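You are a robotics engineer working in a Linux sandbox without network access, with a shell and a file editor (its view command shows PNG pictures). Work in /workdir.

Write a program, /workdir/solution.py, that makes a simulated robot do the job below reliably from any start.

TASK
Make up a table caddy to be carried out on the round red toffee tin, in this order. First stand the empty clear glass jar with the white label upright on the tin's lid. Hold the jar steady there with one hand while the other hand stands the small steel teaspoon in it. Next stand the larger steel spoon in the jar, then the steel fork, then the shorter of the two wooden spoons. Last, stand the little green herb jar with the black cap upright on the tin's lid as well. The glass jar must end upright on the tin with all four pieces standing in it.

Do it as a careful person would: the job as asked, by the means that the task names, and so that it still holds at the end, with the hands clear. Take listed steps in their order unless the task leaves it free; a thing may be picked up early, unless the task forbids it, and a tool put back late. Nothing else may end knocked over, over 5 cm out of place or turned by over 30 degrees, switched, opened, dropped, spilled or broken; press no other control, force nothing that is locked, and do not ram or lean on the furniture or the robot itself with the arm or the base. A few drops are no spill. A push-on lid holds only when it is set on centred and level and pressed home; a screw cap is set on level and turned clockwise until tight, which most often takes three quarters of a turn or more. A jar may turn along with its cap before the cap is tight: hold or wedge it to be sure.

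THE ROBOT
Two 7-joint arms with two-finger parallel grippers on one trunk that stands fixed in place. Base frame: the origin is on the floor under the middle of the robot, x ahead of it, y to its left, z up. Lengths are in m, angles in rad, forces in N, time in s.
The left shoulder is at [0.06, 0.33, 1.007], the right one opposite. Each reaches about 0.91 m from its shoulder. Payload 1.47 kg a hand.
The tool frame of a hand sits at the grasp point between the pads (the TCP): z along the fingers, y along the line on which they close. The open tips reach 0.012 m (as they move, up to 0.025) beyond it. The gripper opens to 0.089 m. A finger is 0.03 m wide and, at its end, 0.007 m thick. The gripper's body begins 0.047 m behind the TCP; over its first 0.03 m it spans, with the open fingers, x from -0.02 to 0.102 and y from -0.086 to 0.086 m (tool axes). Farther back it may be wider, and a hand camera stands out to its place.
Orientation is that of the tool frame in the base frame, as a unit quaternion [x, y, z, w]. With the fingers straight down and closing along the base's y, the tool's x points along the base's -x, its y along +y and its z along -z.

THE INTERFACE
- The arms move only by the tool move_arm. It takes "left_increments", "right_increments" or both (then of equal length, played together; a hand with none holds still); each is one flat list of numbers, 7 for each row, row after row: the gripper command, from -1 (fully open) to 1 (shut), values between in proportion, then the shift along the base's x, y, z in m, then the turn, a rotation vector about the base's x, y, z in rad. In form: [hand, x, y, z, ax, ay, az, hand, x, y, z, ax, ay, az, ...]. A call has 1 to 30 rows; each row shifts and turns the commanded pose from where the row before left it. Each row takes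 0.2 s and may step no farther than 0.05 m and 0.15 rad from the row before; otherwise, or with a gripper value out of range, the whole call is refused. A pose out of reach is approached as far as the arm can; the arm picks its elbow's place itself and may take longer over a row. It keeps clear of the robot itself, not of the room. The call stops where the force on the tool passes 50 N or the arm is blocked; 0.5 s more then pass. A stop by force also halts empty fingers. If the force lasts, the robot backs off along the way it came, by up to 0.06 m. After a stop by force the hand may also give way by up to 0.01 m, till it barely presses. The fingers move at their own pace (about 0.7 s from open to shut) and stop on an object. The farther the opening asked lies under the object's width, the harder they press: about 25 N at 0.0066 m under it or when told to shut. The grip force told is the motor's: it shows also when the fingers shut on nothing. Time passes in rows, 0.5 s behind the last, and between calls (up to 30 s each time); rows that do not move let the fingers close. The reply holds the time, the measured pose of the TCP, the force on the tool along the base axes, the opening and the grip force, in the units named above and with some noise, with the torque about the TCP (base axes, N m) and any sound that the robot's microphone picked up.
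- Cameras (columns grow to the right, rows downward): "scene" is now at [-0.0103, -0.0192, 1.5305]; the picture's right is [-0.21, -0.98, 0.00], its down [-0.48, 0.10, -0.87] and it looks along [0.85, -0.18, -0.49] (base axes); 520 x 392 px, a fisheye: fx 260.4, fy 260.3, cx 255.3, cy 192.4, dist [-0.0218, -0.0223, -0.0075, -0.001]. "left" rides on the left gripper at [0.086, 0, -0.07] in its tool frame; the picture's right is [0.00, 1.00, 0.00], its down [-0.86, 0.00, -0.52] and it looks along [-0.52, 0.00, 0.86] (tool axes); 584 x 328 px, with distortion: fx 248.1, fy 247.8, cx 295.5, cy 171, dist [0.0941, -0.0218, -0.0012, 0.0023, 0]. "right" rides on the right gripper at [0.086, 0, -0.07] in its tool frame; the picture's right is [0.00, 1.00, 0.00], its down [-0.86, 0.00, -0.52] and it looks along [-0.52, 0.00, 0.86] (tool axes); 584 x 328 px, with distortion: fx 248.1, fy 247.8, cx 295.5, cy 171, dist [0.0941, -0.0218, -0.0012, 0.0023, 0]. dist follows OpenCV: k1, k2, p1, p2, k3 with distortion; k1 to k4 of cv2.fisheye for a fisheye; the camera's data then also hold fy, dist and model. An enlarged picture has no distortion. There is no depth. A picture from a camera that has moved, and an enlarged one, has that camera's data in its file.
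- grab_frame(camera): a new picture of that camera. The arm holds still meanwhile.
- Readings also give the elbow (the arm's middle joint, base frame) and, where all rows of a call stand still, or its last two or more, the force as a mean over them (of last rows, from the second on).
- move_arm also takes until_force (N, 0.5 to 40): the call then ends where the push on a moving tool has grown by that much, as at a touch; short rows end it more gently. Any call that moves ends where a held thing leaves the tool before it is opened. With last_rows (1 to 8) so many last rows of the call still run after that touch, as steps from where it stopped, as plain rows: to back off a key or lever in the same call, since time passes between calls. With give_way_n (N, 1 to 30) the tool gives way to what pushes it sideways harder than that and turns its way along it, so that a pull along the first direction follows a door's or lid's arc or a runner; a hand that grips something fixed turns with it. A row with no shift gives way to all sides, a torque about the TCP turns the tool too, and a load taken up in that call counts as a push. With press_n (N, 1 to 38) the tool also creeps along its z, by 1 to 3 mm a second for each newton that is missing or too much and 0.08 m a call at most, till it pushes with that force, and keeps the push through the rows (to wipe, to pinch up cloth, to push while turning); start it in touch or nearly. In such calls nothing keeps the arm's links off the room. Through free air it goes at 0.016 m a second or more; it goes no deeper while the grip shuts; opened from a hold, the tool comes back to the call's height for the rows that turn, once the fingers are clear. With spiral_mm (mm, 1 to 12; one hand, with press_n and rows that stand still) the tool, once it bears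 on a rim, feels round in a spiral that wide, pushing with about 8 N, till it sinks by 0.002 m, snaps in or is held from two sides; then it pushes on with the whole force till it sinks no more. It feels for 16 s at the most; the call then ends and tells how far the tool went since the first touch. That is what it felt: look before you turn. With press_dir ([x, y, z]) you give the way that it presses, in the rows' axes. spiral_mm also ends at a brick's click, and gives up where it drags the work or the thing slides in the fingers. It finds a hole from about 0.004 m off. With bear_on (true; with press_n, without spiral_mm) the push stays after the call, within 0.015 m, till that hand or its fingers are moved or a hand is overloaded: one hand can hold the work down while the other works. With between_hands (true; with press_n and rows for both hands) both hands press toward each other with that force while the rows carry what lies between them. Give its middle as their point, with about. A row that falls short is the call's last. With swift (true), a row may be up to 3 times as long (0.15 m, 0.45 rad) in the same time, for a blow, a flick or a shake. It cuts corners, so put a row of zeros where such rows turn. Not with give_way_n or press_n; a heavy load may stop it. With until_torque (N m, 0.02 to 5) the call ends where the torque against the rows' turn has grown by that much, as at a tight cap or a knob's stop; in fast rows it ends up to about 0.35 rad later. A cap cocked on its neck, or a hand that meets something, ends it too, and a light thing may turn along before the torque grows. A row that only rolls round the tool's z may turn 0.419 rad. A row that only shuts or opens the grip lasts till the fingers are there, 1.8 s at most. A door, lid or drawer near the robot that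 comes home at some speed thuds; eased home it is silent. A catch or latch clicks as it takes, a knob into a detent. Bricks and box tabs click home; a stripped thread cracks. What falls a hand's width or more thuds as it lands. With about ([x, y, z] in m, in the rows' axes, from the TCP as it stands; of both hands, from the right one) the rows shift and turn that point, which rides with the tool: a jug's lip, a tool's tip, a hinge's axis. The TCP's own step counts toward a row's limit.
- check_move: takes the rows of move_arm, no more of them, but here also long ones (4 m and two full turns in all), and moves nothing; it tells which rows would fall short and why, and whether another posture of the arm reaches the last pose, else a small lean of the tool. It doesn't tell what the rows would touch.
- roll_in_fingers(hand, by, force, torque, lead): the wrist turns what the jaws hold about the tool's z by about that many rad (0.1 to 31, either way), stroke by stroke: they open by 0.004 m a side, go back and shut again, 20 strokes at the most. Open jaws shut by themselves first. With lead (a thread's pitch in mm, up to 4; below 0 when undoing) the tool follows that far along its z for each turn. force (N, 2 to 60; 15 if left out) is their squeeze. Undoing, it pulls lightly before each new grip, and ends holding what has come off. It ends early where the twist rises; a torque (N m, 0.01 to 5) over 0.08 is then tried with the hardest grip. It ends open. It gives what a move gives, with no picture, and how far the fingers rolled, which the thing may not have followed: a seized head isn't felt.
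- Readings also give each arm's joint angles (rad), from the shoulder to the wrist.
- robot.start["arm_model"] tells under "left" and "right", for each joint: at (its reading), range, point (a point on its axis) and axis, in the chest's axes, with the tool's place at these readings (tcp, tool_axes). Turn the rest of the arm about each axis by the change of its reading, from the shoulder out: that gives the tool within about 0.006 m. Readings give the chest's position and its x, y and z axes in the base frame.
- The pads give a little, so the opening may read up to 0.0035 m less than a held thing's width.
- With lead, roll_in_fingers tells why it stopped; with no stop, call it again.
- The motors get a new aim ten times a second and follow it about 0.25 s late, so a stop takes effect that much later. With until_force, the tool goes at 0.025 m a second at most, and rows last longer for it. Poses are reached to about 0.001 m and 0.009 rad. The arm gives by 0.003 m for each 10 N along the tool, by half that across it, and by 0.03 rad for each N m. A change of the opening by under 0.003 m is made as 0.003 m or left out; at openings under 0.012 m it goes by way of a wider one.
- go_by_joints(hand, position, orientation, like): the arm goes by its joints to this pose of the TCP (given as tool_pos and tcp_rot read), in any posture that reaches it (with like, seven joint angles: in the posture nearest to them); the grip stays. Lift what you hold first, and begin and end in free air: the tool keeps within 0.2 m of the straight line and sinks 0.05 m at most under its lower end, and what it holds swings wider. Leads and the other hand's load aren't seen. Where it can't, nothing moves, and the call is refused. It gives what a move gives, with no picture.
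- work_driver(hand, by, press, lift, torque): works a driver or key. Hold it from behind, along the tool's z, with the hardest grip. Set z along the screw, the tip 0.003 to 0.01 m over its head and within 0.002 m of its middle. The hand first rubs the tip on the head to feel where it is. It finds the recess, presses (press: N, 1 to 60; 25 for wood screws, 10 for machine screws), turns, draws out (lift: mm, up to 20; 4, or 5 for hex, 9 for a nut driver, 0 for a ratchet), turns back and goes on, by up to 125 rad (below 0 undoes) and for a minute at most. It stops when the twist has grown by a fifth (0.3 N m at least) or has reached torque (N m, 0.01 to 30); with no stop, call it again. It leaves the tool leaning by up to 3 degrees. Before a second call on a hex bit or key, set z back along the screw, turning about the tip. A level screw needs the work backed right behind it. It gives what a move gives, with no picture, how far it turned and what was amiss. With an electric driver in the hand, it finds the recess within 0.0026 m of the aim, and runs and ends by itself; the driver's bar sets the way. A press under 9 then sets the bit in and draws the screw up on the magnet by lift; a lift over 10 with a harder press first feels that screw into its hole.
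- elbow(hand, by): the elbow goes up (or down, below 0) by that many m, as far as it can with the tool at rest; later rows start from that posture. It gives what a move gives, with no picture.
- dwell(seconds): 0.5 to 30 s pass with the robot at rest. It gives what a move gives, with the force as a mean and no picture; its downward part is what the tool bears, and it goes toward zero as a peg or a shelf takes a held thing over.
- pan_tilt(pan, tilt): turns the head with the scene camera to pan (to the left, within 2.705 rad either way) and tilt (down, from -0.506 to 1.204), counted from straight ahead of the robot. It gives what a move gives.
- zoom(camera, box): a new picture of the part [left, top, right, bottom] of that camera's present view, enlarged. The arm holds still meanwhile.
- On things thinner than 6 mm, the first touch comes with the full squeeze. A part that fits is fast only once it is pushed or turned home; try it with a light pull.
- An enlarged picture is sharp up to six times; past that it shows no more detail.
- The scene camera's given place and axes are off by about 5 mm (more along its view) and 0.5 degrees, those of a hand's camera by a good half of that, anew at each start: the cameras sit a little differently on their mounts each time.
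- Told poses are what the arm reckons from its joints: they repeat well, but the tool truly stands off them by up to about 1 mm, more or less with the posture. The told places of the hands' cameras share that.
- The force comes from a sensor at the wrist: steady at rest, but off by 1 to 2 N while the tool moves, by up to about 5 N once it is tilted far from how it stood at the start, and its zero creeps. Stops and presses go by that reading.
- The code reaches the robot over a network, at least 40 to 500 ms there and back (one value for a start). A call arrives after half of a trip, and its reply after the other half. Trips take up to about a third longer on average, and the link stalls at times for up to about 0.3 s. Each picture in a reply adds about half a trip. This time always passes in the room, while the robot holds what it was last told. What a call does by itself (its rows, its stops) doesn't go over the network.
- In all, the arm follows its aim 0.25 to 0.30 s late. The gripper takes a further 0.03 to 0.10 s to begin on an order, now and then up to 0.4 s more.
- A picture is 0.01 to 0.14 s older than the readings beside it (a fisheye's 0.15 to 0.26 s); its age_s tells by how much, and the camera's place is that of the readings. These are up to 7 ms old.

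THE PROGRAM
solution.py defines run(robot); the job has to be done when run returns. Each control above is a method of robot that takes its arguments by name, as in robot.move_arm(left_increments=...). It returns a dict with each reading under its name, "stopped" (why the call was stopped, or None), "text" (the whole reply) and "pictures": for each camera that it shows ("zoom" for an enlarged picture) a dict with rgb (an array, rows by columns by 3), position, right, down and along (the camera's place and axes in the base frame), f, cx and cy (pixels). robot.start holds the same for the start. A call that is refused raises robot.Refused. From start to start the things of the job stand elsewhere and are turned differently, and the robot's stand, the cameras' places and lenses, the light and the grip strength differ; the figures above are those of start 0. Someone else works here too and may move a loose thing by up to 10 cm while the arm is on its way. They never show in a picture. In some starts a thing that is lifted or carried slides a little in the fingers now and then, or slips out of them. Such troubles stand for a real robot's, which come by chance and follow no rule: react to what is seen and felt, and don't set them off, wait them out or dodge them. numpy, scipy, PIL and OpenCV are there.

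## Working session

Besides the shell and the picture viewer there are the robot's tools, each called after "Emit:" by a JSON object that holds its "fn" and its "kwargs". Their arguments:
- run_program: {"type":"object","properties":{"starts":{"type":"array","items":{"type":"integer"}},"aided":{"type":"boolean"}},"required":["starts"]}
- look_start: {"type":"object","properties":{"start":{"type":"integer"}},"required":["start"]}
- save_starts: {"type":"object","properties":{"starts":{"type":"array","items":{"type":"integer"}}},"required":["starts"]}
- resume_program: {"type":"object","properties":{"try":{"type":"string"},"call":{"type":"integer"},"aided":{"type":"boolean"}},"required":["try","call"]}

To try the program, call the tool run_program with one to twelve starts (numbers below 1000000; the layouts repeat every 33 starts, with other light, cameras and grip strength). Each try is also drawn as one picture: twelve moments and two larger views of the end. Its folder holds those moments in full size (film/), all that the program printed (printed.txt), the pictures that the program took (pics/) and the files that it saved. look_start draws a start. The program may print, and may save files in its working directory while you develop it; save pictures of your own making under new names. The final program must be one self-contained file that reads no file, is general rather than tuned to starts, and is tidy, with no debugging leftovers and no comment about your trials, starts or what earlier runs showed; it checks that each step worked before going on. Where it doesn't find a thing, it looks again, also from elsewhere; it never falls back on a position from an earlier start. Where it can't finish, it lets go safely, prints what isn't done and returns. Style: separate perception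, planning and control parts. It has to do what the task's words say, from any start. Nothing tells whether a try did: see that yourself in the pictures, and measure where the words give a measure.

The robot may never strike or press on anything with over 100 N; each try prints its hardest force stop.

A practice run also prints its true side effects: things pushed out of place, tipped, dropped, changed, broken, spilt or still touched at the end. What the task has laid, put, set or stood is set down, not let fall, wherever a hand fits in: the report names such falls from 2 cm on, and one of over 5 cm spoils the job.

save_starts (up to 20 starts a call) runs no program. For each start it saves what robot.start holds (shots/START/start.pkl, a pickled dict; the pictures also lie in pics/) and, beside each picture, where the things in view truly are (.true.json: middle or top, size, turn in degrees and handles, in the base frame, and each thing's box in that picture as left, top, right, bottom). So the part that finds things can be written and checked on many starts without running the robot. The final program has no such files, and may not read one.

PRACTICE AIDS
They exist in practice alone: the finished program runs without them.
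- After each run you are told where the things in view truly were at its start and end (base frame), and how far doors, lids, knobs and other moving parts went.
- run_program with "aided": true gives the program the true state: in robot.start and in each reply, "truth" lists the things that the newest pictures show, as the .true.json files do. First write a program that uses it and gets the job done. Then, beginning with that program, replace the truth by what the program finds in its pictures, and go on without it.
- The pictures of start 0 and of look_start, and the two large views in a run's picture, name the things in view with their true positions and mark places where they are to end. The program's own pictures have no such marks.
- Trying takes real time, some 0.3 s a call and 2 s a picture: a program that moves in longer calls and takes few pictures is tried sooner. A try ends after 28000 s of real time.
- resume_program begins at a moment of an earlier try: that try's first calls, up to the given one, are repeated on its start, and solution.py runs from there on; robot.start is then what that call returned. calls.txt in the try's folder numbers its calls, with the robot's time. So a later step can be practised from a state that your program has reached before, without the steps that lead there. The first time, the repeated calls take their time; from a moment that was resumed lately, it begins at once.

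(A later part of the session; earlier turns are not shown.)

```bash
cd /workdir; ls; ls dev; wc -l src/*; cat src/e_job.py
```

```text
__pycache__
dev
pics
runs
shots
solution.py
src
start0
aid.py
an.py
arm_low.py
base.py
build.sh
cand.py
close.py
common.py
data.py
dbg1.py
ed.py
elb.py
ev.py
exp1.py
exp2.py
exp3.py
exp4.py
exp5.py
fake.py
feat.py
held.py
k2.py
kin.py
lg.py
lidfit.py
lidset.py
logger.py
mc.py
mc2.py
moves.py
multi.py
reach.py
replay.py
showf.py
slips.py
sol.py
t1.py
t2.py
t3.py
t4.py
t5.py
t6.py
top.py
trace.py
train.py
train2.py
train3.py
util.py
v.png
v2.png
v_left.png
v_right.png
v_scene.png
xa.py
  309 src/a_head.py
  513 src/b_see.py
  163 src/b_see2.py
  431 src/c_plan.py
  204 src/d_control.py
  428 src/e_job.py
 2048 total


# ======================================================================================
# The job
# ======================================================================================

STEPS = (GLASS, *KINDS, HERB)
TRIES_A_STEP, MOST_ROUNDS = 10, 45
LOOK_HEIGHT = WORKTOP + 0.36
NEAR_LOOKOUTS = ((0.66, -0.15), (0.52, -0.16), (0.5, 0.22))
FAR_LOOKOUTS = ((0.68, -0.34), (0.48, -0.38), (0.42, -0.12), (0.5, 0.02), (0.48, 0.36))


class Caddy:
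    """Each round looks at the worktop afresh and takes the first step that is not done."""

    def __init__(self, robot):
        self.link = Link(robot)
        self.left, self.right = Arm(self.link, "left"), Arm(self.link, "right")
        self.sight = Sight(self.link)
        self.things = {}          # where each thing was last seen, by its shape or kind
        self.seen = set()         # those that were seen in this round
        self.in_jar = []          # the pieces that stand in the jar
        self.lid_view = None      # the head's view of the lid at the beginning of the round
        self.carried = None       # the piece that was picked up in the last round
        self.signs = set()        # what speaks for its being in the jar
        self.tries = []           # the step of each round
        self.holds = {step: [] for step in STEPS}       # the grips that have been tried
        self.handled = set()      # the jars that the fingers have been at, and that may so have fallen
        self.in_vain = []         # the sightings that have come to nothing since a thing was last in the fingers
        self.slid = set()         # the pieces that have been slid into the open

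    # ---------------------------------------------------------------- what is known

    def others(self, what):
        return [thing for other, thing in self.things.items() if other is not what]

    def standing(self, but=None):
        """What has been seen in this round, other than cutlery."""
        return [thing for thing in self.others(but) if not isinstance(thing, Piece) and thing.what in self.seen]

    def posts(self, without=None):
        """All known things but one as obstacles; for a piece, those that stand out over where it lies."""
        level = self.things[without].spot[2] if isinstance(without, Kind) else WORKTOP
        posts = [entry for thing in self.others(without) for entry in thing.posts() if entry[4] > level]
        return posts + (contents_posts(self.things[GLASS], self.in_jar) if self.in_jar else [])

    def note(self, thing):
        if thing is not None:
            self.things[thing.what] = thing
            self.seen.add(thing.what)

    def note_moved(self, kind):
        """The fingers have had the piece, so the sighting was true, and it may lie somewhere new."""
        self.things[kind] = replace(self.things[kind], is_new=True)
        self.in_vain.clear()

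    def is_done(self, step):
        if isinstance(step, Kind):
            return step in self.in_jar
        if not {TIN, step} <= self.seen or not stands_on(self.things[step], self.things[TIN]):
            return False
        return step is HERB or bool(self.in_jar) or apart(self.things[GLASS].spot, glass_seat(self.things[TIN])) < 0.016

    def arms_for(self, spot):
        """The arm on that side of the tin, and the other one."""
        middle = self.things[TIN].spot[1] if TIN in self.things else 0.0
        return (self.left, self.right) if spot[1] > middle + 0.04 else (self.right, self.left)

    def planned(self, purpose, planner, arm, *arguments):
        """A plan from where the arm is, or else from its rest posture."""
        plan = planner(arm, *arguments)
        if plan is None and not arm.is_parked:
            arm.park()
            plan = planner(arm, *arguments)
        if plan is None:
            raise NoWay(f"there is no way to {purpose}")
        return plan

    # ---------------------------------------------------------------- looking

    def survey(self):
        """Take stock with the head while both hands are out of the way."""
        self.sight.scan()
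        self.seen, last_lid_view = set(), self.lid_view
        self.make_out(TIN)
        if not self.find(TIN):
            raise Setback("the toffee tin is not to be seen")
        self.clear_hands()
        self.note(find_rim(self.sight.head_views[0]))
        self.lid_view = self.sight.look_at_lid(self.things[TIN])
        for shape in (SALT, HERB, GLASS):
            self.make_out(shape, fallen=shape is HERB and shape in self.handled)
        carried, self.carried = self.carried, None
        if carried and newly_in_jar(self.lid_view.against(last_lid_view), carried, self.things[GLASS]) > 0.42:
            self.add_sign(carried, "shows in the jar")

    def make_out(self, shape, fallen=False):
        """Note a vessel if this round's pictures show it. If it has not moved, its place is known better already."""
        known, vessel = self.things.get(shape), self.sight.vessel(shape, self.standing(shape), fallen, self.in_vain)
        self.note(known if known and vessel and agree(known, vessel, 0.005) else vessel)

    def add_sign(self, kind, sign):
        """A piece counts as standing in the jar once two things speak for it."""
        self.signs.add(sign)
        if len(self.signs) >= 2:
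            self.in_jar.append(kind)
            self.things.pop(kind, None)
            self.signs = set()

    def go_over(self, arm, spot, height):
        """Bring the hand's camera to over a spot, with the other hand out of the way."""
        (self.left if arm is self.right else self.right).park()
        arm.set_opening(FULL_OPENING)
        arm.go(*self.planned("look from above", plan_look, arm, spot, height, self.posts()).reach)

    def look_from(self, lookouts):
        """Tells whether any of them was in reach."""
        count = len(self.sight.hand_views)
        for spot in lookouts:
            arm, _ = self.arms_for(spot)
            with suppress(NoWay):
                self.go_over(arm, spot, LOOK_HEIGHT)
                self.sight.look_with(arm)
        return len(self.sight.hand_views) > count

    def make_out_pieces(self, wanted, anywhere):
        """Note the pieces that this round's pictures show. The wanted one is believed only after a look from above it."""
        lying, vessels = {kind: self.things.get(kind) for kind in KINDS if kind not in self.in_jar}, self.standing()
        for _ in range(3):
            fits = self.sight.pieces(wanted, lying, vessels, anywhere, self.in_vain)
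            rating, piece = fits.get(wanted, best_of([]))
            if rating < 0.0 or self.sight.has_been_over(piece.spot) or not self.look_from([piece.spot]):
                break
        for fit in fits.values():
            if self.sight.bears_out(fit, vessels):
                self.note(fit.thing)

    def find(self, what):
        """Look with the hands' cameras: where the thing was last seen, then from ever more lookouts.
        The more sightings have come to nothing, the more widely it looks before it believes another."""
        last = [self.things[what].spot] if what in self.things else []
        doubts = min(sum(thing.what is what for thing in self.in_vain), 2)
        for stage, lookouts in enumerate((last, NEAR_LOOKOUTS, FAR_LOOKOUTS)):
            if what in self.seen or not len(lookouts):
                continue
            self.look_from(lookouts)
            if stage < doubts:
                continue
            if isinstance(what, Shape):
                self.make_out(what, fallen=what in self.handled)
            if isinstance(what, Kind) or not any(kind in self.things for kind in KINDS):
                self.make_out_pieces(what, anywhere=stage > 0)
        return what in self.seen

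    def look_closely(self, arm, what, from_above=False):
        """The thing as the hand's camera sees it now, close to where it was."""
        thing = self.sight.close_look(arm, self.things[what], self.standing(what), from_above)
        if thing is None:
            raise Setback(f"the {what.name} is not where it was seen")
        return thing

    def look_down_on(self, arm, shape):
        jar = self.things[shape]
        self.go_over(arm, jar.spot, max(jar.hull()[:, 2].max() + 0.2, LOOK_HEIGHT))
        self.note(self.look_closely(arm, shape, from_above=True))

    def check_tin(self, *arms):
        """An arm may hide the tin from the head, so its own camera looks too."""
        tin = self.things[TIN]
        if any(has_moved(view, tin) for view in [self.sight.close_up(tin.on_axis(0.1), 0.17), *map(self.sight.hand_view, arms)]):
            raise Setback("the tin has moved")

    def check_glass(self, within):
        """Follow the jar on the lid if it has shifted by no more than that."""
        known = self.things[GLASS]
        before, now = refined(self.lid_view, known).thing, self.sight.on_lid_now(known, (self.left, self.right))
        shift = np.inf if now is None else min(apart(now.spot, known.spot), apart(now.spot, before.spot))
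        if shift > within:
            raise Setback("the glass jar has moved")
        if shift > 0.007:
            self.note(now)

    def align_head(self):
        """Let a hand see the tin too, and take its word for where that is."""
        tin = self.things[TIN]
        self.go_over(self.right, tin.spot, LOOK_HEIGHT)
        truly = self.look_closely(self.right, TIN)
        self.right.park()
        self.check_tin()
        self.sight.align_head(tin.on_axis(TIN.height), truly.on_axis(TIN.height))
        self.note(truly)

    # ---------------------------------------------------------------- the jars

    def correction(self, arm, shape):
        """How far a last look on the way in moves the grip. The glass jar all but fills the jaws, and
        its place is known better from above, so for it that look only tells whether it is still there."""
        shift = self.look_closely(arm, shape).spot - self.things[shape].spot
        return shift * (shape is not GLASS)

    def grip_jar(self, arm, shape, seat, bearings):
        """Take hold of the jar. Gives the way on, to over its seat."""
        self.in_vain.append(self.things[shape])
        if self.things[shape].period:
            self.look_down_on(arm, shape)
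            self.in_vain.pop()
        plan = self.planned(f"the {shape.name}", plan_jar, arm, self.things[shape], seat, bearings,
                            self.posts(shape), self.holds[shape])
        high, hover, grip = plan.reach
        self.holds[shape].append(grip)
        self.handled.add(shape)
        arm.set_opening(jar_opening(shape))
        arm.go(high)
        arm.clear_height = high.point[2]
        arm.creep(hover)
        shift = self.correction(arm, shape)
        arm.way_out = hover.point - grip.point
        arm.creep(hover.moved(shift), grip.moved(shift))
        self.in_vain.append(self.things[shape])
        arm.take(2 * shape.radius - 0.005, 2 * shape.radius + 0.004, shape.name)
        arm.way_out = None
        self.in_vain.clear()
        self.holds[shape].pop()
        return [arm.pose.moved(0.015 * UP), plan.carry[0].moved(shift), *plan.carry[1:]]

    def stand_jar(self, arm, shape, seat, bearings):
        """Bring the jar to over its seat and lower it till it meets the lid."""
        way = self.grip_jar(arm, shape, seat, bearings)
        arm.go(*way[:-2], step=0.022)
        arm.way_out = -0.07 * heading(way[-1].azimuth) if shape is HERB else None
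        arm.go(*way[-2:], step=0.022)
        self.check_tin(arm)
        if not arm.feel(arm.pose.moved(-(CARRY_GAP + 0.012) * UP), force=4.0):
            raise Setback(f"the {shape.name} did not meet the lid")
        arm.let_go()
        arm.clear_height = LID + shape.height + 0.045
        self.things[shape] = Vessel(shape, seat, arm.pose.azimuth)

    def stand_glass(self):
        arm, _ = self.arms_for(self.things[GLASS].spot)
        self.stand_jar(arm, GLASS, glass_seat(self.things[TIN]), -arm.sign * deg([0, 12, 24, 85, 100]))

    def stand_herb(self):
        arm, _ = self.arms_for(self.things[HERB].spot)
        glass = self.things[GLASS]
        seat = herb_seat(self.things[TIN], glass, arm.sign)
        self.stand_jar(arm, HERB, seat, azimuth_of(glass.spot - seat) + deg([0, 15, -15]))

    # ---------------------------------------------------------------- the cutlery

    def steady_glass(self, arm):
        high, back, grip = self.planned("steady the glass jar", plan_steadying, arm, self.things[GLASS]).reach
        arm.go(high)
        arm.raise_elbow()
        arm.go(back)
        self.sight.look_at_lid(self.things[TIN])
        self.check_glass(0.007)
        arm.way_out = -0.09 * heading(grip.azimuth)
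        arm.creep(grip)
        arm.take(2 * GLASS.radius - 0.005, 2 * GLASS.radius + 0.004, GLASS.name)

    def hover_over(self, arm, kind, plan):
        """Go to over the piece, look at it once more, and give the hover and grip poses for it."""
        self.holds[kind].append(plan.pinch)
        arm.set_opening(PINCH_OPENING)
        arm.go(plan.reach[0])
        arm.creep(plan.reach[1])
        self.note(self.look_closely(arm, kind))
        return plan.pinch.reach(self.things[kind], arm.pose.azimuth)

    def pinch_piece(self, arm, kind, plan):
        hover, grip = self.hover_over(arm, kind, plan)
        arm.feel(hover, grip.moved(-0.006 * UP))
        if arm.pose.point[2] > grip.point[2] + 0.01:
            raise Setback(f"the fingers did not get down beside the {kind.name}")
        arm.take(2 * kind.profile(plan.pinch.along)[0] - 0.003, 0.016, f"{kind.name}'s handle")
        self.note_moved(kind)

    def press_on_piece(self, arm, kind, plan):
        hover, press = self.hover_over(arm, kind, plan)
        arm.set_opening(0.0)
        if not arm.feel(hover, press.moved(-0.004 * UP)) or arm.pose.point[2] > press.point[2] + 0.022:
            raise Setback(f"the finger did not come down on the {kind.name}")
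        self.note_moved(kind)

    def slide_into_the_open(self, arm, kind):
        is_free = self.sight.open_worktop(self.standing())
        plan = self.planned(f"the {kind.name}", plan_slide, arm, self.things[kind], self.posts(kind), is_free, self.holds[kind])
        shift = plan.carry[0].point - plan.reach[-1].point
        if plan.pinch.is_press:
            self.press_on_piece(arm, kind, plan)
            arm.move(arm.pose.moved(shift), step=0.008, press_n=4.0)
        else:
            self.pinch_piece(arm, kind, plan)
            arm.feel(arm.pose.moved(0.002 * UP), arm.pose.moved(0.002 * UP + shift), force=6.0)

    def pick_up_piece(self, arm, kind, plan):
        """Pinch the piece and bring it to beside the tin. Gives its middle line in the tool frame."""
        self.pinch_piece(arm, kind, plan)
        self.carried, self.signs = kind, set()
        arm.go(arm.pose.moved(0.015 * UP), arm.pose.at(plan.carry[0].point[2]), step=0.02)
        arm.go(*plan.carry[1:3])
        return plan.pinch.held_spine(self.things[kind])

    def fetch_teaspoon(self, arm, other, plan):
        """The other hand takes hold of the jar first, unless it would be in the way of the pinch."""
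        self.look_down_on(other, GLASS)
        other.park()
        if apart(plan.reach[-1].point, self.things[GLASS].spot) > 0.13:
            self.steady_glass(other)
        spine = self.pick_up_piece(arm, TEASPOON, plan)
        if not other.trail:
            self.steady_glass(other)
        return spine

    def look_at_glass(self, other):
        """A new view of the lid. The jar should be about where it was, unless the other hand holds it."""
        view = self.sight.look_at_lid(self.things[TIN])
        if not other.trail:
            self.check_glass(0.025)
        return view

    def bring_to_mouth(self, arm, other, kind, azimuth, spine):
        """Raise the piece and put its foot into the jar's mouth, in one move. Gives its middle line
        as the head then sees it in the fingers."""
        before = self.look_at_glass(other)
        arm.go(*way_into_mouth(self.things[GLASS], azimuth, spine), step=0.044, turn=0.14)
        rating, spine = fit_held(self.look_at_glass(other).against(before), arm.pose, kind, spine)
        if rating < 0.4:
            raise Setback(f"the {kind.name} is not to be seen in the fingers")
        if np.linalg.norm(spine[0, :2]) < GLASS.height - 0.025:
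            raise Setback(f"the {kind.name} is held too short to reach the jar's floor")
        if apart(arm.pose.to_base(spine[0]), self.things[GLASS].spot) > 0.034:
            raise Setback(f"the {kind.name} has missed the jar's mouth")
        return spine

    def lower_into_jar(self, arm, kind, spine):
        """Feel down to the jar's floor, at another place if something is in the way. The hand does
        not fit into the jar, so it is enough if the foot is near the floor when the fingers meet the rim."""
        azimuth = arm.pose.azimuth
        arm.way_out = -0.05 * heading(azimuth) + 0.02 * UP
        for aside in (0.0, 0.01, -0.01):
            way = way_to_floor(self.things[GLASS], azimuth, spine, aside)
            if aside:
                arm.go(way[0], step=0.015)
            arm.feel(*way[1:])
            is_at_rim = arm.pose.point[2] < LID + GLASS.height + 0.028
            if arm.pose.to_base(spine[0])[2] < LID + (0.042 if is_at_rim else 0.03):
                return
        raise Setback(f"the {kind.name} did not go down to the jar's floor")

    def stand_piece(self, kind):
        self.in_vain.append(self.things[kind])
        arm, other = self.arms_for(self.things[kind].spot)
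        other.park()
        if kind is TEASPOON:
            arm.park()
        try:
            plan = self.planned(f"the {kind.name}", plan_piece, arm, self.things[kind], self.things[GLASS],
                                self.posts(kind), 0.001 if kind in self.slid else 0.005, self.holds[kind])
        except NoWay:
            self.slid.add(kind)
            self.slide_into_the_open(arm, kind)
            return
        spine = self.fetch_teaspoon(arm, other, plan) if kind is TEASPOON else self.pick_up_piece(arm, kind, plan)
        spine = self.bring_to_mouth(arm, other, kind, plan.carry[-1].azimuth, spine)
        try:
            self.lower_into_jar(arm, kind, spine)
            arm.let_go()
        finally:
            if not arm.trail:
                self.add_sign(kind, "left the fingers at the jar")

    # ---------------------------------------------------------------- the whole

    def clear_hands(self):
        """The hand that steadies the jar lets go last."""
        for arm in sorted((self.left, self.right), key=lambda arm: len(arm.trail) == 1):
            arm.park()

    def take_step(self, step):
        if isinstance(step, Kind) and not self.find(step):
            self.add_sign(step, "lies nowhere")
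            if not self.is_done(step):
                raise Setback(f"the {step.name} is not to be seen")
        elif isinstance(step, Kind):
            self.stand_piece(step)
        elif step not in self.seen:
            raise Setback(f"the {step.name} is not to be seen")
        elif step is GLASS:
            self.stand_glass()
        else:
            self.stand_herb()

    def play_round(self):
        """Tells whether there is more to be done, and hope of doing it."""
        self.clear_hands()
        self.survey()
        if self.sight.head_error is None:
            self.align_head()
            return True
        self.find(GLASS)
        self.find(HERB)
        step = next((step for step in STEPS if not self.is_done(step)), None)
        upset = step is GLASS and GLASS in self.seen and self.in_jar
        if step is None or upset or self.tries.count(step) >= TRIES_A_STEP:
            return False
        self.tries.append(step)
        self.take_step(step)
        return True

    def make(self):
        self.sight.turn_head()
        for _ in range(MOST_ROUNDS):
            try:
                if not self.play_round():
                    break
            except Setback as setback:
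                print(f"Setback: {setback}.")
        with suppress(Setback):
            self.clear_hands()
        undone = [step.name for step in STEPS if not self.is_done(step)]
        print(f"Not in place: {', '.join(undone)}." if undone else "The caddy is made up.")


def run(robot):
    Caddy(robot).make()
```

```bash
cd /workdir; cat src/a_head.py src/c_plan.py
```

```text
"""Make up a table caddy on the toffee tin.

The glass jar is stood on the tin's lid, the teaspoon (while the other hand holds the jar), the
spoon, the fork and the short wooden spoon are stood in it, and the herb jar is stood beside it.

Parts: geometry, perception (pictures to things), planning (things to routes), control (routes to
robot calls) and the job itself. Lengths are in m, angles in rad, all in the base frame.
"""
from contextlib import suppress
from copy import copy
from dataclasses import dataclass, replace
from enum import Enum
from functools import lru_cache
from itertools import islice, product
from typing import NamedTuple

import cv2
import numpy as np
from scipy.ndimage import maximum_filter
from scipy.spatial.transform import Rotation

# ======================================================================================
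# The things and their measures
# ======================================================================================

WORKTOP = 0.91            # height of the worktop; every pick and set-down ends by touch
CUPBOARD_FRONT, CUPBOARD_BOTTOM = 0.53, 1.45      # the wall cupboards keep within these


@dataclass(frozen=True, eq=False)
class Shape:
    """A vessel. Its cross-section is a superellipse: round at power 2, squarer above that."""
    name: str
    outline: tuple        # (height, half width) from the foot up
    power: float = 2.0

    @property
    def height(self):
        return self.outline[-1][0]

    @property
    def radius(self):
        return max(half for _, half in self.outline)

    @property
    def reach(self):
        """From its axis to a corner."""
        return self.radius * 2 ** (0.5 - 1 / self.power)

    def wall(self, heights, angles):
        """Points of its wall in its own frame."""
        heights, angles = np.broadcast_arrays(heights, angles)
        cos, sin = np.cos(angles), np.sin(angles)
        out = np.interp(heights, *zip(*self.outline)) / (abs(cos) ** self.power + abs(sin) ** self.power) ** (1 / self.power)
        return np.stack([out * cos, out * sin, heights], -1)

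    @lru_cache(maxsize=None)
    def corners(self, sides):
        heights = np.array([height for height, _ in self.outline])[:, None]
        return self.wall(heights, np.arange(sides) * 2 * np.pi / sides).reshape(-1, 3)


TIN = Shape("toffee tin", ((0.0, 0.093), (0.078, 0.095)))
GLASS = Shape("glass jar", ((0.0, 0.039), (0.005, 0.042), (0.088, 0.042), (0.097, 0.036), (0.114, 0.036)), 3.25)
HERB = Shape("herb jar", ((0.0, 0.0195), (0.068, 0.0195), (0.078, 0.017), (0.098, 0.017)))
SALT = Shape("salt canister", ((0.0, 0.033), (0.145, 0.034)))
LID = WORKTOP + TIN.height


@dataclass(frozen=True, eq=False)
class Kind:
    """A piece of cutlery. Its foot is the end that goes down into the jar."""
    name: str
    outline: tuple        # (distance from the foot, half width, height when it lies) along it
    neck: float           # distance from the foot at which head and handle meet
    grips: tuple          # distances from the foot at which it may be pinched, best first
    wooden: bool = False

    @property
    def length(self):
        return self.outline[-1][0]

    @property
    def handle(self):
        """The stretch of the handle that the fingers can take, from the head outward."""
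        return (self.neck - 0.025, 0.02) if self.wooden else (self.neck + 0.022, self.length - 0.012)

    def profile(self, along):
        """Half width and height at these distances from the foot."""
        table = np.array(self.outline)
        return np.interp(along, table[:, 0], table[:, 1]), np.interp(along, table[:, 0], table[:, 2])


TEASPOON = Kind("teaspoon", (
    (0.0, 0.002, 0.012), (0.003, 0.006, 0.012), (0.011, 0.0115, 0.011), (0.023, 0.0145, 0.010),
    (0.034, 0.013, 0.010), (0.042, 0.008, 0.010), (0.047, 0.003, 0.011), (0.090, 0.0038, 0.008),
    (0.130, 0.0047, 0.003), (0.137, 0.004, 0.002), (0.140, 0.001, 0.002)), 0.047, (0.116, 0.122, 0.128, 0.108))
SPOON = Kind("spoon", (
    (0.0, 0.003, 0.016), (0.004, 0.009, 0.016), (0.015, 0.016, 0.015), (0.031, 0.0195, 0.013),
    (0.046, 0.017, 0.013), (0.057, 0.010, 0.013), (0.063, 0.003, 0.014), (0.120, 0.005, 0.010),
    (0.176, 0.006, 0.004), (0.185, 0.005, 0.003), (0.189, 0.001, 0.003)), 0.063, (0.136, 0.150, 0.165, 0.120, 0.177))
FORK = Kind("fork", (
    (0.0, 0.0115, 0.020), (0.025, 0.012, 0.008), (0.052, 0.0125, 0.003), (0.062, 0.0115, 0.006),
    (0.074, 0.006, 0.011), (0.085, 0.003, 0.013), (0.135, 0.0047, 0.008), (0.183, 0.0056, 0.003),
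    (0.191, 0.0046, 0.002), (0.195, 0.001, 0.002)), 0.085, (0.138, 0.152, 0.168, 0.122, 0.182))
WOODEN_SPOON = Kind("short wooden spoon", (
    (0.0, 0.004, 0.0055), (0.003, 0.0056, 0.0055), (0.187, 0.005, 0.0065), (0.191, 0.011, 0.0065),
    (0.202, 0.0175, 0.0065), (0.216, 0.020, 0.0065), (0.231, 0.017, 0.0065), (0.242, 0.009, 0.0065),
    (0.246, 0.002, 0.0065)), 0.187, (0.160, 0.145, 0.130, 0.118), wooden=True)
KINDS = (TEASPOON, SPOON, FORK, WOODEN_SPOON)

# ======================================================================================
# Geometry
# ======================================================================================

UP = np.array([0.0, 0.0, 1.0])
deg = np.radians


def heading(azimuth):
    return np.array([np.cos(azimuth), np.sin(azimuth), 0.0])


def azimuth_of(vector):
    return float(np.arctan2(vector[1], vector[0]))


def nearest_angle(angle, to, period=2 * np.pi):
    return to + (angle - to + period / 2) % period - period / 2


def at_height(point, z):
    return np.array([point[0], point[1], z], float)


def apart(a, b):
    """Level distance between two points."""
    return float(np.hypot(a[0] - b[0], a[1] - b[1]))


def turn_between(first, second):
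    return Rotation.from_matrix(second @ first.T).as_rotvec()


@dataclass(frozen=True, eq=False)
class Pose:
    """A hand whose fingers close level. They lean from straight down toward the azimuth, which is
    also the camera's side. The azimuth is not wrapped: it tells how the wrist is wound."""
    point: np.ndarray
    azimuth: float
    lean: float

    @property
    def axes(self):
        ahead, sin, cos = heading(self.azimuth), np.sin(self.lean), np.cos(self.lean)
        return np.column_stack([ahead * cos + UP * sin, [ahead[1], -ahead[0], 0.0], ahead * sin - UP * cos])

    def moved(self, shift):
        return replace(self, point=self.point + shift)

    def at(self, z):
        return replace(self, point=at_height(self.point, z))

    def placing(self, local, target):
        """The same bearing, moved so that a point of the tool frame lies at the target."""
        return replace(self, point=target - self.axes @ local)

    def to_base(self, local):
        return self.point + local @ self.axes.T

    def to_tool(self, points):
        return (points - self.point) @ self.axes


def post(spot, radius, height):
    """An obstacle: an upright cylinder as (x, y, radius, bottom, top)."""
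    return spot[0], spot[1], radius, spot[2], spot[2] + height


@dataclass(frozen=True, eq=False)
class Vessel:
    """A vessel at its spot (the point of the surface under its middle). The yaw is the way that a
    face looks, or, if it has fallen over, the way that its top points."""
    shape: Shape
    spot: np.ndarray
    yaw: float = 0.0
    fallen: bool = False

    @property
    def what(self):
        return self.shape

    @property
    def period(self):
        """The turn after which it looks the same again."""
        return 2 * np.pi if self.fallen else np.pi / 2 if self.shape.power > 2 else 0.0

    @property
    def axes(self):
        ahead, side = heading(self.yaw), heading(self.yaw + np.pi / 2)
        return np.column_stack([-UP, side, ahead] if self.fallen else [ahead, side, UP])

    @property
    def foot(self):
        if self.fallen:
            return self.spot + self.shape.radius * UP - self.shape.height / 2 * heading(self.yaw)
        return self.spot

    def to_base(self, local):
        return self.foot + local @ self.axes.T

    def on_axis(self, height):
        return self.foot + np.multiply.outer(height, self.axes[:, 2])

    def hull(self, sides=8):
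        return self.to_base(self.shape.corners(sides))

    def convex_parts(self):
        return [self.hull(24)]

    def inner_points(self):
        return self.on_axis(np.linspace(0.1, 0.9, 5) * self.shape.height)

    def posts(self):
        shape = self.shape
        if self.fallen:
            return [post(at_height(point, self.spot[2]), shape.radius, 2 * shape.radius)
                    for point in self.on_axis(shape.height * np.array([0.2, 0.5, 0.8]))]
        return [post(self.spot, shape.reach, shape.height)]


@dataclass(frozen=True, eq=False)
class Piece:
    """A lying piece at its spot (the point of the surface under its middle). Its foot points to the yaw."""
    kind: Kind
    spot: np.ndarray
    yaw: float
    is_new: bool = False      # whether it has come to its place since the start
    period, fallen = 2 * np.pi, True

    @property
    def what(self):
        return self.kind

    def to_base(self, local):
        return self.spot + local @ np.array([heading(self.yaw), heading(self.yaw + np.pi / 2), UP])

    def spine(self, along, side=0.0):
        """Points of its middle line (or, at side 1 or -1, of an edge) at these distances from the foot."""
        half, height = self.kind.profile(along)
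        return self.to_base(np.stack([self.kind.length / 2 - np.asarray(along), side * half, height], -1))

    def hull(self, sides=8):
        return np.concatenate([self.spine(np.linspace(0.0, self.kind.length, sides), side) for side in (-1, 1)])

    def convex_parts(self):
        return list(self.hull(24).reshape(2, 6, 4, 3).swapaxes(0, 1).reshape(6, 8, 3))

    def inner_points(self):
        return self.spine(np.linspace(0.05, 0.95, 30) * self.kind.length)

    def posts(self):
        along = np.linspace(0.004, self.kind.length - 0.004, 24)
        return [post(at_height(point, self.spot[2]), max(half, 0.005), point[2] - self.spot[2] + 0.004)
                for point, half in zip(self.spine(along), self.kind.profile(along)[0])]


@dataclass(frozen=True, eq=False)
class Rim:
    """The hob's left edge. It runs along x through the spot, and stands a little proud of the worktop."""
    spot: np.ndarray
    what = "hob's rim"

    def convex_parts(self):
        part = np.array(list(product((-0.03, 0.03), (-0.002, 0.006), (0.003,))))
        return [self.spot + part + [x, 0.0, 0.0] for x in np.arange(-0.21, 0.22, 0.06)]

    def posts(self):
        return [post(self.spot + [x, 0.0, 0.0], 0.008, 0.004) for x in np.arange(-0.2, 0.2, 0.012)]


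def shifted(thing, shift):
    return replace(thing, spot=thing.spot + shift)


def agree(first, second, within):
    """Whether two sightings show a thing in the same place and stance."""
    return first.fallen == second.fallen and np.linalg.norm(first.spot - second.spot) < within


def stands_on(thing, tin):
    """Whether a vessel is upright and wholly on the tin's lid."""
    return (not thing.fallen and thing.spot[2] == LID
            and apart(thing.spot, tin.spot) + thing.shape.radius < TIN.radius + 0.003)


def clearances(points, posts):
    """Each point's distance from the obstacles and the cupboards overhead."""
    points = np.reshape(points, (-1, 3))
    x, y, radius, bottom, top = np.reshape(posts, (-1, 5)).T
    out = np.hypot(points[:, :1] - x, points[:, 1:2] - y) - radius
    over = np.maximum(points[:, 2:] - top, bottom - points[:, 2:])
    distance = np.hypot(np.maximum(out, 0), np.maximum(over, 0)) + np.minimum(np.maximum(out, over), 0)
    return np.minimum(distance.min(1, initial=np.inf),
                      np.maximum(CUPBOARD_FRONT - points[:, 0], CUPBOARD_BOTTOM - points[:, 2]))


def room_round(points, posts):
    return float(clearances(points, posts).min())

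# ======================================================================================
# Planning
# ======================================================================================

FULL_OPENING = 0.089
PINCH_OPENING = 0.030
ROW_STEP, ROW_TURN = 0.035, 0.125
LOOK_DOWN = 0.545         # the lean at which a hand's camera looks straight down
CAMERA = np.array([0.086, 0.0, -0.07])
STAND_LEAN = deg(76)      # a pinched piece then hangs 14 degrees off the vertical
PALM = -0.046             # the hand's body begins here, along the tool's z
TRAVEL = WORKTOP + 0.205  # at this height the hand passes over all that stands on the worktop
CARRY_GAP = 0.04          # a jar is carried this far over what it crosses, as it may slide in the fingers
SAFE_GAP = 0.012          # more room than this round the hand counts for nothing


def finger_reach(opening):
    """How far the finger tips stand beyond the TCP."""
    return float(np.interp(opening, [0.0, 0.035, 0.06, FULL_OPENING], [0.025, 0.025, 0.0215, 0.012]))


@lru_cache(maxsize=None)
def hand_points(opening):
    """Points on the outside of the hand and wrist, in the tool frame."""
    half, tip = opening / 2, finger_reach(opening)
    joint = np.array([half + 0.018, tip - 0.041])
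    knuckle = np.array([np.interp(opening, [0.0, 0.023, FULL_OPENING], [0.056, 0.066, 0.088]),
                        np.interp(opening, [0.0, 0.023, FULL_OPENING], [-0.040, -0.045, -0.068])])
    points = []
    for side in (-1, 1):
        for x in (-0.015, 0.0, 0.015):
            points += [(x, side * (half + out), tip - back)
                       for out, back in ((0.0, 0.0), (0.007, 0.0), (0.012, 0.014), (0.012, 0.028), (0.018, 0.041))]
        for x, share in product((-0.007, 0.007), (0.25, 0.5, 0.75, 1.0)):
            y, z = joint + share * (knuckle - joint)
            points.append((x, side * y, z))
        for z, depth in ((-0.047, 0.020), (-0.07, 0.025), (-0.095, 0.030), (-0.13, 0.037)):
            points += [(side * depth, y, z) for y in np.linspace(-0.052, 0.052, 5)]
        points += [(x, side * 0.015, z) for x, z in ((0.068, -0.064), (0.094, -0.048), (0.108, -0.072), (0.083, -0.090),
                                                     (0.06, -0.12), (-0.054, -0.078), (-0.054, -0.13))]
    for z, angle in product((-0.16, -0.2, -0.25, -0.29), np.arange(8) * np.pi / 4):
        points.append((0.046 * np.cos(angle), 0.046 * np.sin(angle), z))
    return np.array(points)


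def steps_along(route, step=ROW_STEP, turn=ROW_TURN):
    """The poses, one for each row, that lead from the route's first pose through the others."""
    poses = []
    for a, b in zip(route, route[1:]):
        rows = max(np.linalg.norm(b.point - a.point) / step, np.hypot(b.azimuth - a.azimuth, b.lean - a.lean) / turn)
        count = int(np.ceil(rows))
        poses += [Pose(a.point + t * (b.point - a.point), a.azimuth + t * (b.azimuth - a.azimuth),
                       a.lean + t * (b.lean - a.lean)) for t in np.arange(1, count + 1) / max(count, 1)]
    return poses or route[-1:]


def route_room(route, opening, posts, load=()):
    """The least room that the hand and its load (points of the tool frame) have along a route."""
< truncated lines 369-474 >
...g in np.arange(longest, 0.14, -0.025)]


def glass_seat(tin):
    """The glass jar stands a little to the left and back, which leaves room for the herb jar."""
    return at_height(tin.spot + 0.028 * heading(deg(65)), LID)


def herb_seat(tin, glass, sign):
    """Across the lid from the glass jar, on the side of the arm that brings it if there is room."""
    seats = [at_height(tin.spot + out * heading(angle), LID) for out in (0.057, 0.066) for angle in deg(np.arange(0, 360, 5))]
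    return max(seats, key=lambda seat: min(apart(seat, glass.spot), 0.08) - 0.5 * apart(seat, tin.spot)
               + 0.02 * (seat - tin.spot) @ heading(sign * deg(115)))


def roomiest_way(start, end, opening, posts, load):
    """A way between two poses, straight or round one corner, and the room that it has."""
    line = end.point - start.point
    aside = np.cross(UP, line) / max(np.linalg.norm(line), 1e-6)
    best = [start, end], min(route_room([start, end], opening, posts, load), SAFE_GAP)
    for swerve, share in product((-0.04, 0.04, -0.08, 0.08), (0.3, 0.6)):
        if best[1] < SAFE_GAP:
            way = [start, replace(start, point=start.point + share * line + swerve * aside), end]
            room = min(route_room(way, opening, posts, load), SAFE_GAP)
            best = (way, room) if room > best[1] + 0.002 else best
    return best


def jar_opening(shape):
    return min(2 * shape.radius + 0.028, FULL_OPENING)


def jar_grips(jar):
    """Grips across the jar's body. An upright jar is taken from the side, as low as the palm
    allows. A fallen one is taken from above, the camera toward its top."""
    shape, grips = jar.shape, []
    if jar.fallen:
        for azimuth, lean, share in product(windings(jar.yaw), deg([-20, -10, 0, 10]), (0.45, 0.55, 0.65, 0.72)):
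            depth = max(shape.radius, finger_reach(2 * shape.radius) + 0.008)
            grips.append(Pose(at_height(jar.on_axis(share * shape.height), jar.spot[2] + depth + 0.006), azimuth, lean))
    else:
        step = np.pi / 2 if shape.power > 2 else np.pi / 9
        azimuths = [a for a in nearest_angle(jar.yaw, 0.0, step) + step * np.arange(-6, 7) if abs(a) < deg(125)]
        for azimuth, lean in product(azimuths, deg([72, 62, 50, 36])):
            options = [Pose(jar.on_axis(height) - 0.007 * heading(azimuth), azimuth, lean)
                       for height in np.arange(0.47, 0.85, 0.03) * shape.height]
            grips += [grip for grip in options if grip.to_tool(jar.hull())[:, 2].min() > PALM][:1]
    return grips


def back_limit(jar, seat):
    """The worktop is taken to be free of unknown things up to the back of the jar or of the tin."""
    return max(jar.hull()[:, 0].max(), seat[0] + 0.12)


def jar_ways(jar, grip, seat, tries):
    """The way to a grip (high, hovering, the grip) and the pose to which the jar is then lifted. The hand
    comes straight down, unless a finger has to go behind a jar at the back, where tall things may stand:
    then it comes in along its fingers, closer to the jar with each try, and goes up aslant."""
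    top = jar.hull()[:, 2].max()
    hover = grip.at(max(top + 0.03, LID + 0.03))
    lifted = grip.moved((max(seat[2] - jar.spot[2], 0.0) + CARRY_GAP + 0.02 * jar.fallen) * UP)
    if not jar.fallen and overhang(grip, jar_opening(jar.shape), back_limit(jar, seat)) > 0.015:
        grip = grip.moved(-min(0.0015 + 0.002 * tries, 0.006) * heading(0.0))
        hover, lifted = grip.moved(-0.07 * grip.axes[:, 2]), lifted.moved(-0.025 * heading(0.0))
    return [hover.at(max(top + 0.045, TRAVEL)), hover, grip], lifted


def over_seat(grip, jar, seat, azimuth):
    """The pose in which the gripped jar hangs upright, a little over the seat."""
    bearing = Pose(np.zeros(3), azimuth, grip.lean + (np.pi / 2 if jar.fallen else 0.0))
    return bearing.placing(grip.to_tool(jar.foot), seat + CARRY_GAP * UP)


def plan_jar(arm, jar, seat, bearings, posts, tried):
    """Grip a jar and carry it to over its seat, where the hand is to have one of the bearings.
    Grips like those that were tried count for less."""
    shape, opening, rated = jar.shape, jar_opening(jar.shape), []
    for grip in jar_grips(jar):
        reach, lifted = jar_ways(jar, grip, seat, len(tried))
        room = min(route_room(reach, opening, posts), route_room([grip, lifted], opening, posts))
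        risk = 0.3 * overhang(grip, opening, back_limit(jar, seat))
        security = 0.0 if jar.fallen else 0.25 * (jar.spot[2] + 0.47 * shape.height - grip.point[2])
        poise = -0.02 * max(grip.lean + deg(10), 0.0) if jar.fallen else 0.004 * grip.lean
        swing = min(abs(grip.azimuth - bearing) for bearing in bearings)
        repeats = sum(1 + (grip.lean == other.lean) for other in tried if abs(grip.azimuth - other.azimuth) < 0.15)
        if room > -0.002:
            merit = min(3 * room - 0.012, room, SAFE_GAP) - risk + security + poise - 0.003 * swing - 0.003 * repeats
            rated.append((merit, reach, lifted))
    for _, reach, lifted in sorted(rated, key=lambda entry: -entry[0]):
        plans, grip = [], reach[-1]
        for bearing in bearings:
            over = over_seat(grip, jar, seat, bearing)
            near = over.moved(-0.03 * heading(bearing))
            way, room = roomiest_way(lifted, near, 2 * shape.radius, posts, grip.to_tool(jar.hull()))
            if room > 0.002:
                plans.append(Plan(reach, [*way, over], room - 0.004 * abs(bearing - grip.azimuth)))
        plan = first_followable(arm, plans)
        if plan:
            return plan
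    return None


def plan_steadying(arm, glass):
    """Come in level from the arm's own side and take the jar low, so that its mouth stays free."""
    plans = []
    azimuth = nearest_angle(glass.yaw, -arm.sign * deg(75), np.pi / 2)
    for lean in deg([85, 80]):
        grip = Pose(glass.spot + 0.047 * UP - 0.006 * heading(azimuth), azimuth, lean)
        back = grip.moved(-0.07 * heading(azimuth))
        plans.append(Plan([back.moved(0.08 * UP - 0.06 * heading(azimuth)), back, grip], [], lean))
    return first_followable(arm, plans)


@dataclass(frozen=True)
class Pinch:
    """How the finger tips meet a lying piece: where along it, how far the hand leans (which lifts
    its camera over a neighbour) and how far it is turned off the piece's line. Turned across the
    piece, the tips are shut and only press on it."""
    along: float
    lean: float = 0.0
    turn: float = 0.0

    @property
    def is_press(self):
        return self.turn not in (0.0, np.pi)

    def pose(self, piece, near=None):
        """The hand's pose with the finger tips on the surface, wound like the azimuth given."""
        azimuth = piece.yaw + np.pi + self.turn
        bearing = Pose(np.zeros(3), azimuth if near is None else nearest_angle(azimuth, near), self.lean)
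        tip = np.array([0.0, 0.0, finger_reach(0.0)])
        return bearing.placing(tip, at_height(piece.spine(self.along), piece.spot[2] + 0.015 * abs(np.sin(self.lean))))

    def reach(self, piece, near=None):
        grip = self.pose(piece, near)
        return [grip.at(max(grip.point[2] + 0.085, LID + 0.035)), grip]

    def held_spine(self, piece):
        """The piece's middle line in the tool frame, foot first."""
        return self.pose(piece).to_tool(piece.spine(np.linspace(0.0, piece.kind.length, 9)))


def hanging(spine, azimuth, foot):
    """The pose in which a piece (its spine given in the tool frame) hangs with its foot there."""
    upward = spine[-1] - spine[0]
    lean = np.clip(STAND_LEAN + np.arctan2(upward[2] - 0.01, upward[0]), deg(-15), deg(88))
    return Pose(np.zeros(3), azimuth, lean).placing(spine[0], foot)


def way_into_mouth(glass, azimuth, spine):
    """The way over the rim and down, till the piece's foot hangs just within the jar's mouth."""
    return [hanging(spine, azimuth, glass.on_axis(GLASS.height + rise) - back * heading(azimuth))
            for back, rise in ((0.07, 0.042), (0.0, 0.042), (0.004, -0.02))]


def way_to_floor(glass, azimuth, spine, aside):
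    """The way on from the mouth. The foot goes down on the hand's side, so that the piece comes
    to lean away from the hand, clear of the next one."""
    axis = glass.spot + aside * heading(azimuth + np.pi / 2)
    return [hanging(spine, azimuth, axis - back * heading(azimuth) + height * UP)
            for back, height in ((0.004, GLASS.height - 0.02), (0.013, 0.06), (0.019, 0.0), (0.019, -0.025))]


def ways_to_tin(grip, glass, azimuth):
    """Ways from a pinch to beside the tin, each with a cost. While the hand turns toward the azimuth,
    the piece stays low and well in from the worktop's edge."""
    side = -np.sign(azimuth)
    place = glass.spot + [0.01, side * np.clip(side * (grip.point[1] - glass.spot[1]), 0.21, 0.3), 0.0]
    for height, share in product((0.09, 0.13, 0.18), (0.85, 0.5, 1.0)):
        lifted = grip.moved(height * UP)
        turning = [Pose(at_height(place, lifted.point[2]), grip.azimuth + part * (azimuth - grip.azimuth), grip.lean)
                   for part in (0.2, share)]
        yield 0.03 * height + 0.002 * abs(share - 0.85), [lifted, *turning]


def plan_piece(arm, piece, glass, posts, least_room, tried):
    """Pinch the handle from above, the camera on the side away from the foot, and turn the hand
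    nearly level, so that the piece hangs foot down over the jar. Pinches that were tried come last."""
    pinches = []
    for (rank, along), lean in product(enumerate(piece.kind.grips), (0.0, 0.15, 0.3, -0.2, -0.4)):
        pinch = Pinch(along, lean)
        room = route_room(pinch.reach(piece), PINCH_OPENING, posts)
        if room >= least_room:
            pinches.append((min(room, SAFE_GAP) - 0.003 * rank - 0.02 * abs(lean) - 0.002 * tried.count(pinch), pinch))
    for _, pinch in sorted(pinches, key=lambda entry: -entry[0]):
        plans, spine, load = [], pinch.held_spine(piece), pinch.pose(piece).to_tool(piece.hull())
        for azimuth, swing in product(windings(pinch.pose(piece).azimuth), deg([62, 72])):
            hover, grip = pinch.reach(piece, azimuth)
            high = grip.at(max(TRAVEL, hover.point[2]))
            coming = route_room([arm.pose, high], PINCH_OPENING, posts)
            for cost, way in ways_to_tin(grip, glass, -arm.sign * swing):
                carry = way + way_into_mouth(glass, -arm.sign * swing, spine)
                rooms = [coming, *(route_room(leg, 0.01, posts, load) for leg in (carry[:3], carry[2:4]))]
                merit = np.minimum(rooms, SAFE_GAP).sum() - cost - 0.01 * swing - 0.0005 * abs(azimuth - carry[-1].azimuth)
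                plans.append(Plan([high, hover, grip], carry, merit, pinch))
        plan = first_followable(arm, plans)
        if plan:
            return plan
    return None


def useful_shifts(piece, posts, is_free):
    """Shifts of a piece over open worktop after which there is room to pinch it, best first, with
    their merits. It may brush other pieces on the way, but nothing that stands."""
    kind, shifts = piece.kind, []
    spine = piece.spine(np.linspace(0.0, kind.length, 12))
    spine_now_free = spine[is_free(spine)]
    standing = [entry for entry in posts if entry[4] > piece.spot[2] + 0.03]
    least = min(0.012, room_round(spine, standing) - 0.004)
    hands = [Pinch(along, lean).pose(piece).to_base(hand_points(PINCH_OPENING))
             for along, lean in product(kind.grips[:2], (0.0, 0.15))]
    for distance, direction in product(0.02 * 1.2 ** np.arange(15), np.arange(24) * np.pi / 12):
        shift = distance * heading(piece.yaw + direction)
        steps = np.linspace(0.0, 1.0, 11)[1:, None, None] * shift
        if is_free(np.reshape(spine_now_free + steps, (-1, 3))).all() and room_round(spine + steps, standing) > least:
            room = max(room_round(hand + shift, posts) for hand in hands)
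            brushing = np.mean(clearances(spine + steps, posts) < 0.004)
            if room > 0.007:
                shifts.append((min(room, 0.025) - (0.12 + 2 * brushing) * distance - 0.004 * abs(np.sin(direction)), shift))
    return sorted(shifts, key=lambda entry: -entry[0])


def slide_holds(piece, posts, tried):
    """The holds by which a piece can be slid, best first, with their merits: a pinch on the handle
    with the camera to either side, or a press across it, best near its middle."""
    kind, holds = piece.kind, []
    pinches = product(np.linspace(*kind.handle, 4), (0.0, np.pi))
    presses = product(np.array([0.17, 0.35, 0.45, 0.55, 0.68, 0.85]) * kind.length, deg([90, -90, 65, -65, 115, -115]))
    for (along, turn), lean in product([*pinches, *presses], (0.0, 0.15, -0.15, 0.35, -0.35, 0.6)):
        hold = Pinch(along, lean, turn)
        reach, opening = hold.reach(piece), 0.0 if hold.is_press else PINCH_OPENING
        room = route_room(reach, opening, posts)
        if room > 0.002:
            doubt = 0.02 * abs(along / kind.length - 0.45) + 0.01 * abs(np.cos(turn)) if hold.is_press else 0.005
            repeats = sum(other.turn == turn and abs(other.along - along) < 0.025 for other in tried)
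            holds.append((-doubt - 0.015 * abs(lean) - 0.008 * repeats
                          - 0.1 * overhang(reach[-1], opening, piece.hull()[:, 0].max()), hold, room))
    return sorted(holds, key=lambda entry: -entry[0] - min(entry[2], SAFE_GAP))


def plan_slide(arm, piece, posts, is_free, tried):
    """Where there is no room for a pinch that lets the piece be stood up: slide it into the open."""
    shifts, holds = useful_shifts(piece, posts, is_free), slide_holds(piece, posts, tried)
    for first, some_shifts in product((0, 12, 24), (shifts[:4], shifts[4::len(shifts) // 16 + 1])):
        plans = []
        for (worth, hold, _), (merit, shift) in product(holds[first:first + 12], some_shifts):
            hover, grip = hold.reach(piece)
            grip = grip.moved(0.008 * hold.is_press * UP)
            way = [hover.at(max(TRAVEL, hover.point[2])), hover, grip, grip.moved(shift), hover.moved(shift)]
            room = route_room(way, 0.0 if hold.is_press else PINCH_OPENING, posts)
            for azimuth in windings(grip.azimuth) * (room > 0.002):
                wound = [replace(pose, azimuth=azimuth) for pose in way]
                plans.append(Plan(wound[:3], wound[3:], worth + merit + min(room, SAFE_GAP) - 0.001 * abs(azimuth), hold))
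        plan = first_followable(arm, plans)
        if plan:
            return plan
    return None


def plan_return(arm):
    """The way from free air to the rest pose: outward first, and round the wrist's dead centre."""
    pose, rest = arm.pose, arm.rest
    out = replace(pose, point=rest.point + [0.07, -arm.sign * 0.08, 0.03])
    halfway = replace(pose, point=(pose.point + out.point) / 2)
    ways = [[halfway, rest], [halfway, replace(out, lean=rest.lean), rest]]
    return next((way for way in ways if arm.chain.follow(arm.joints, [pose, *way]) is not None), [out])
```

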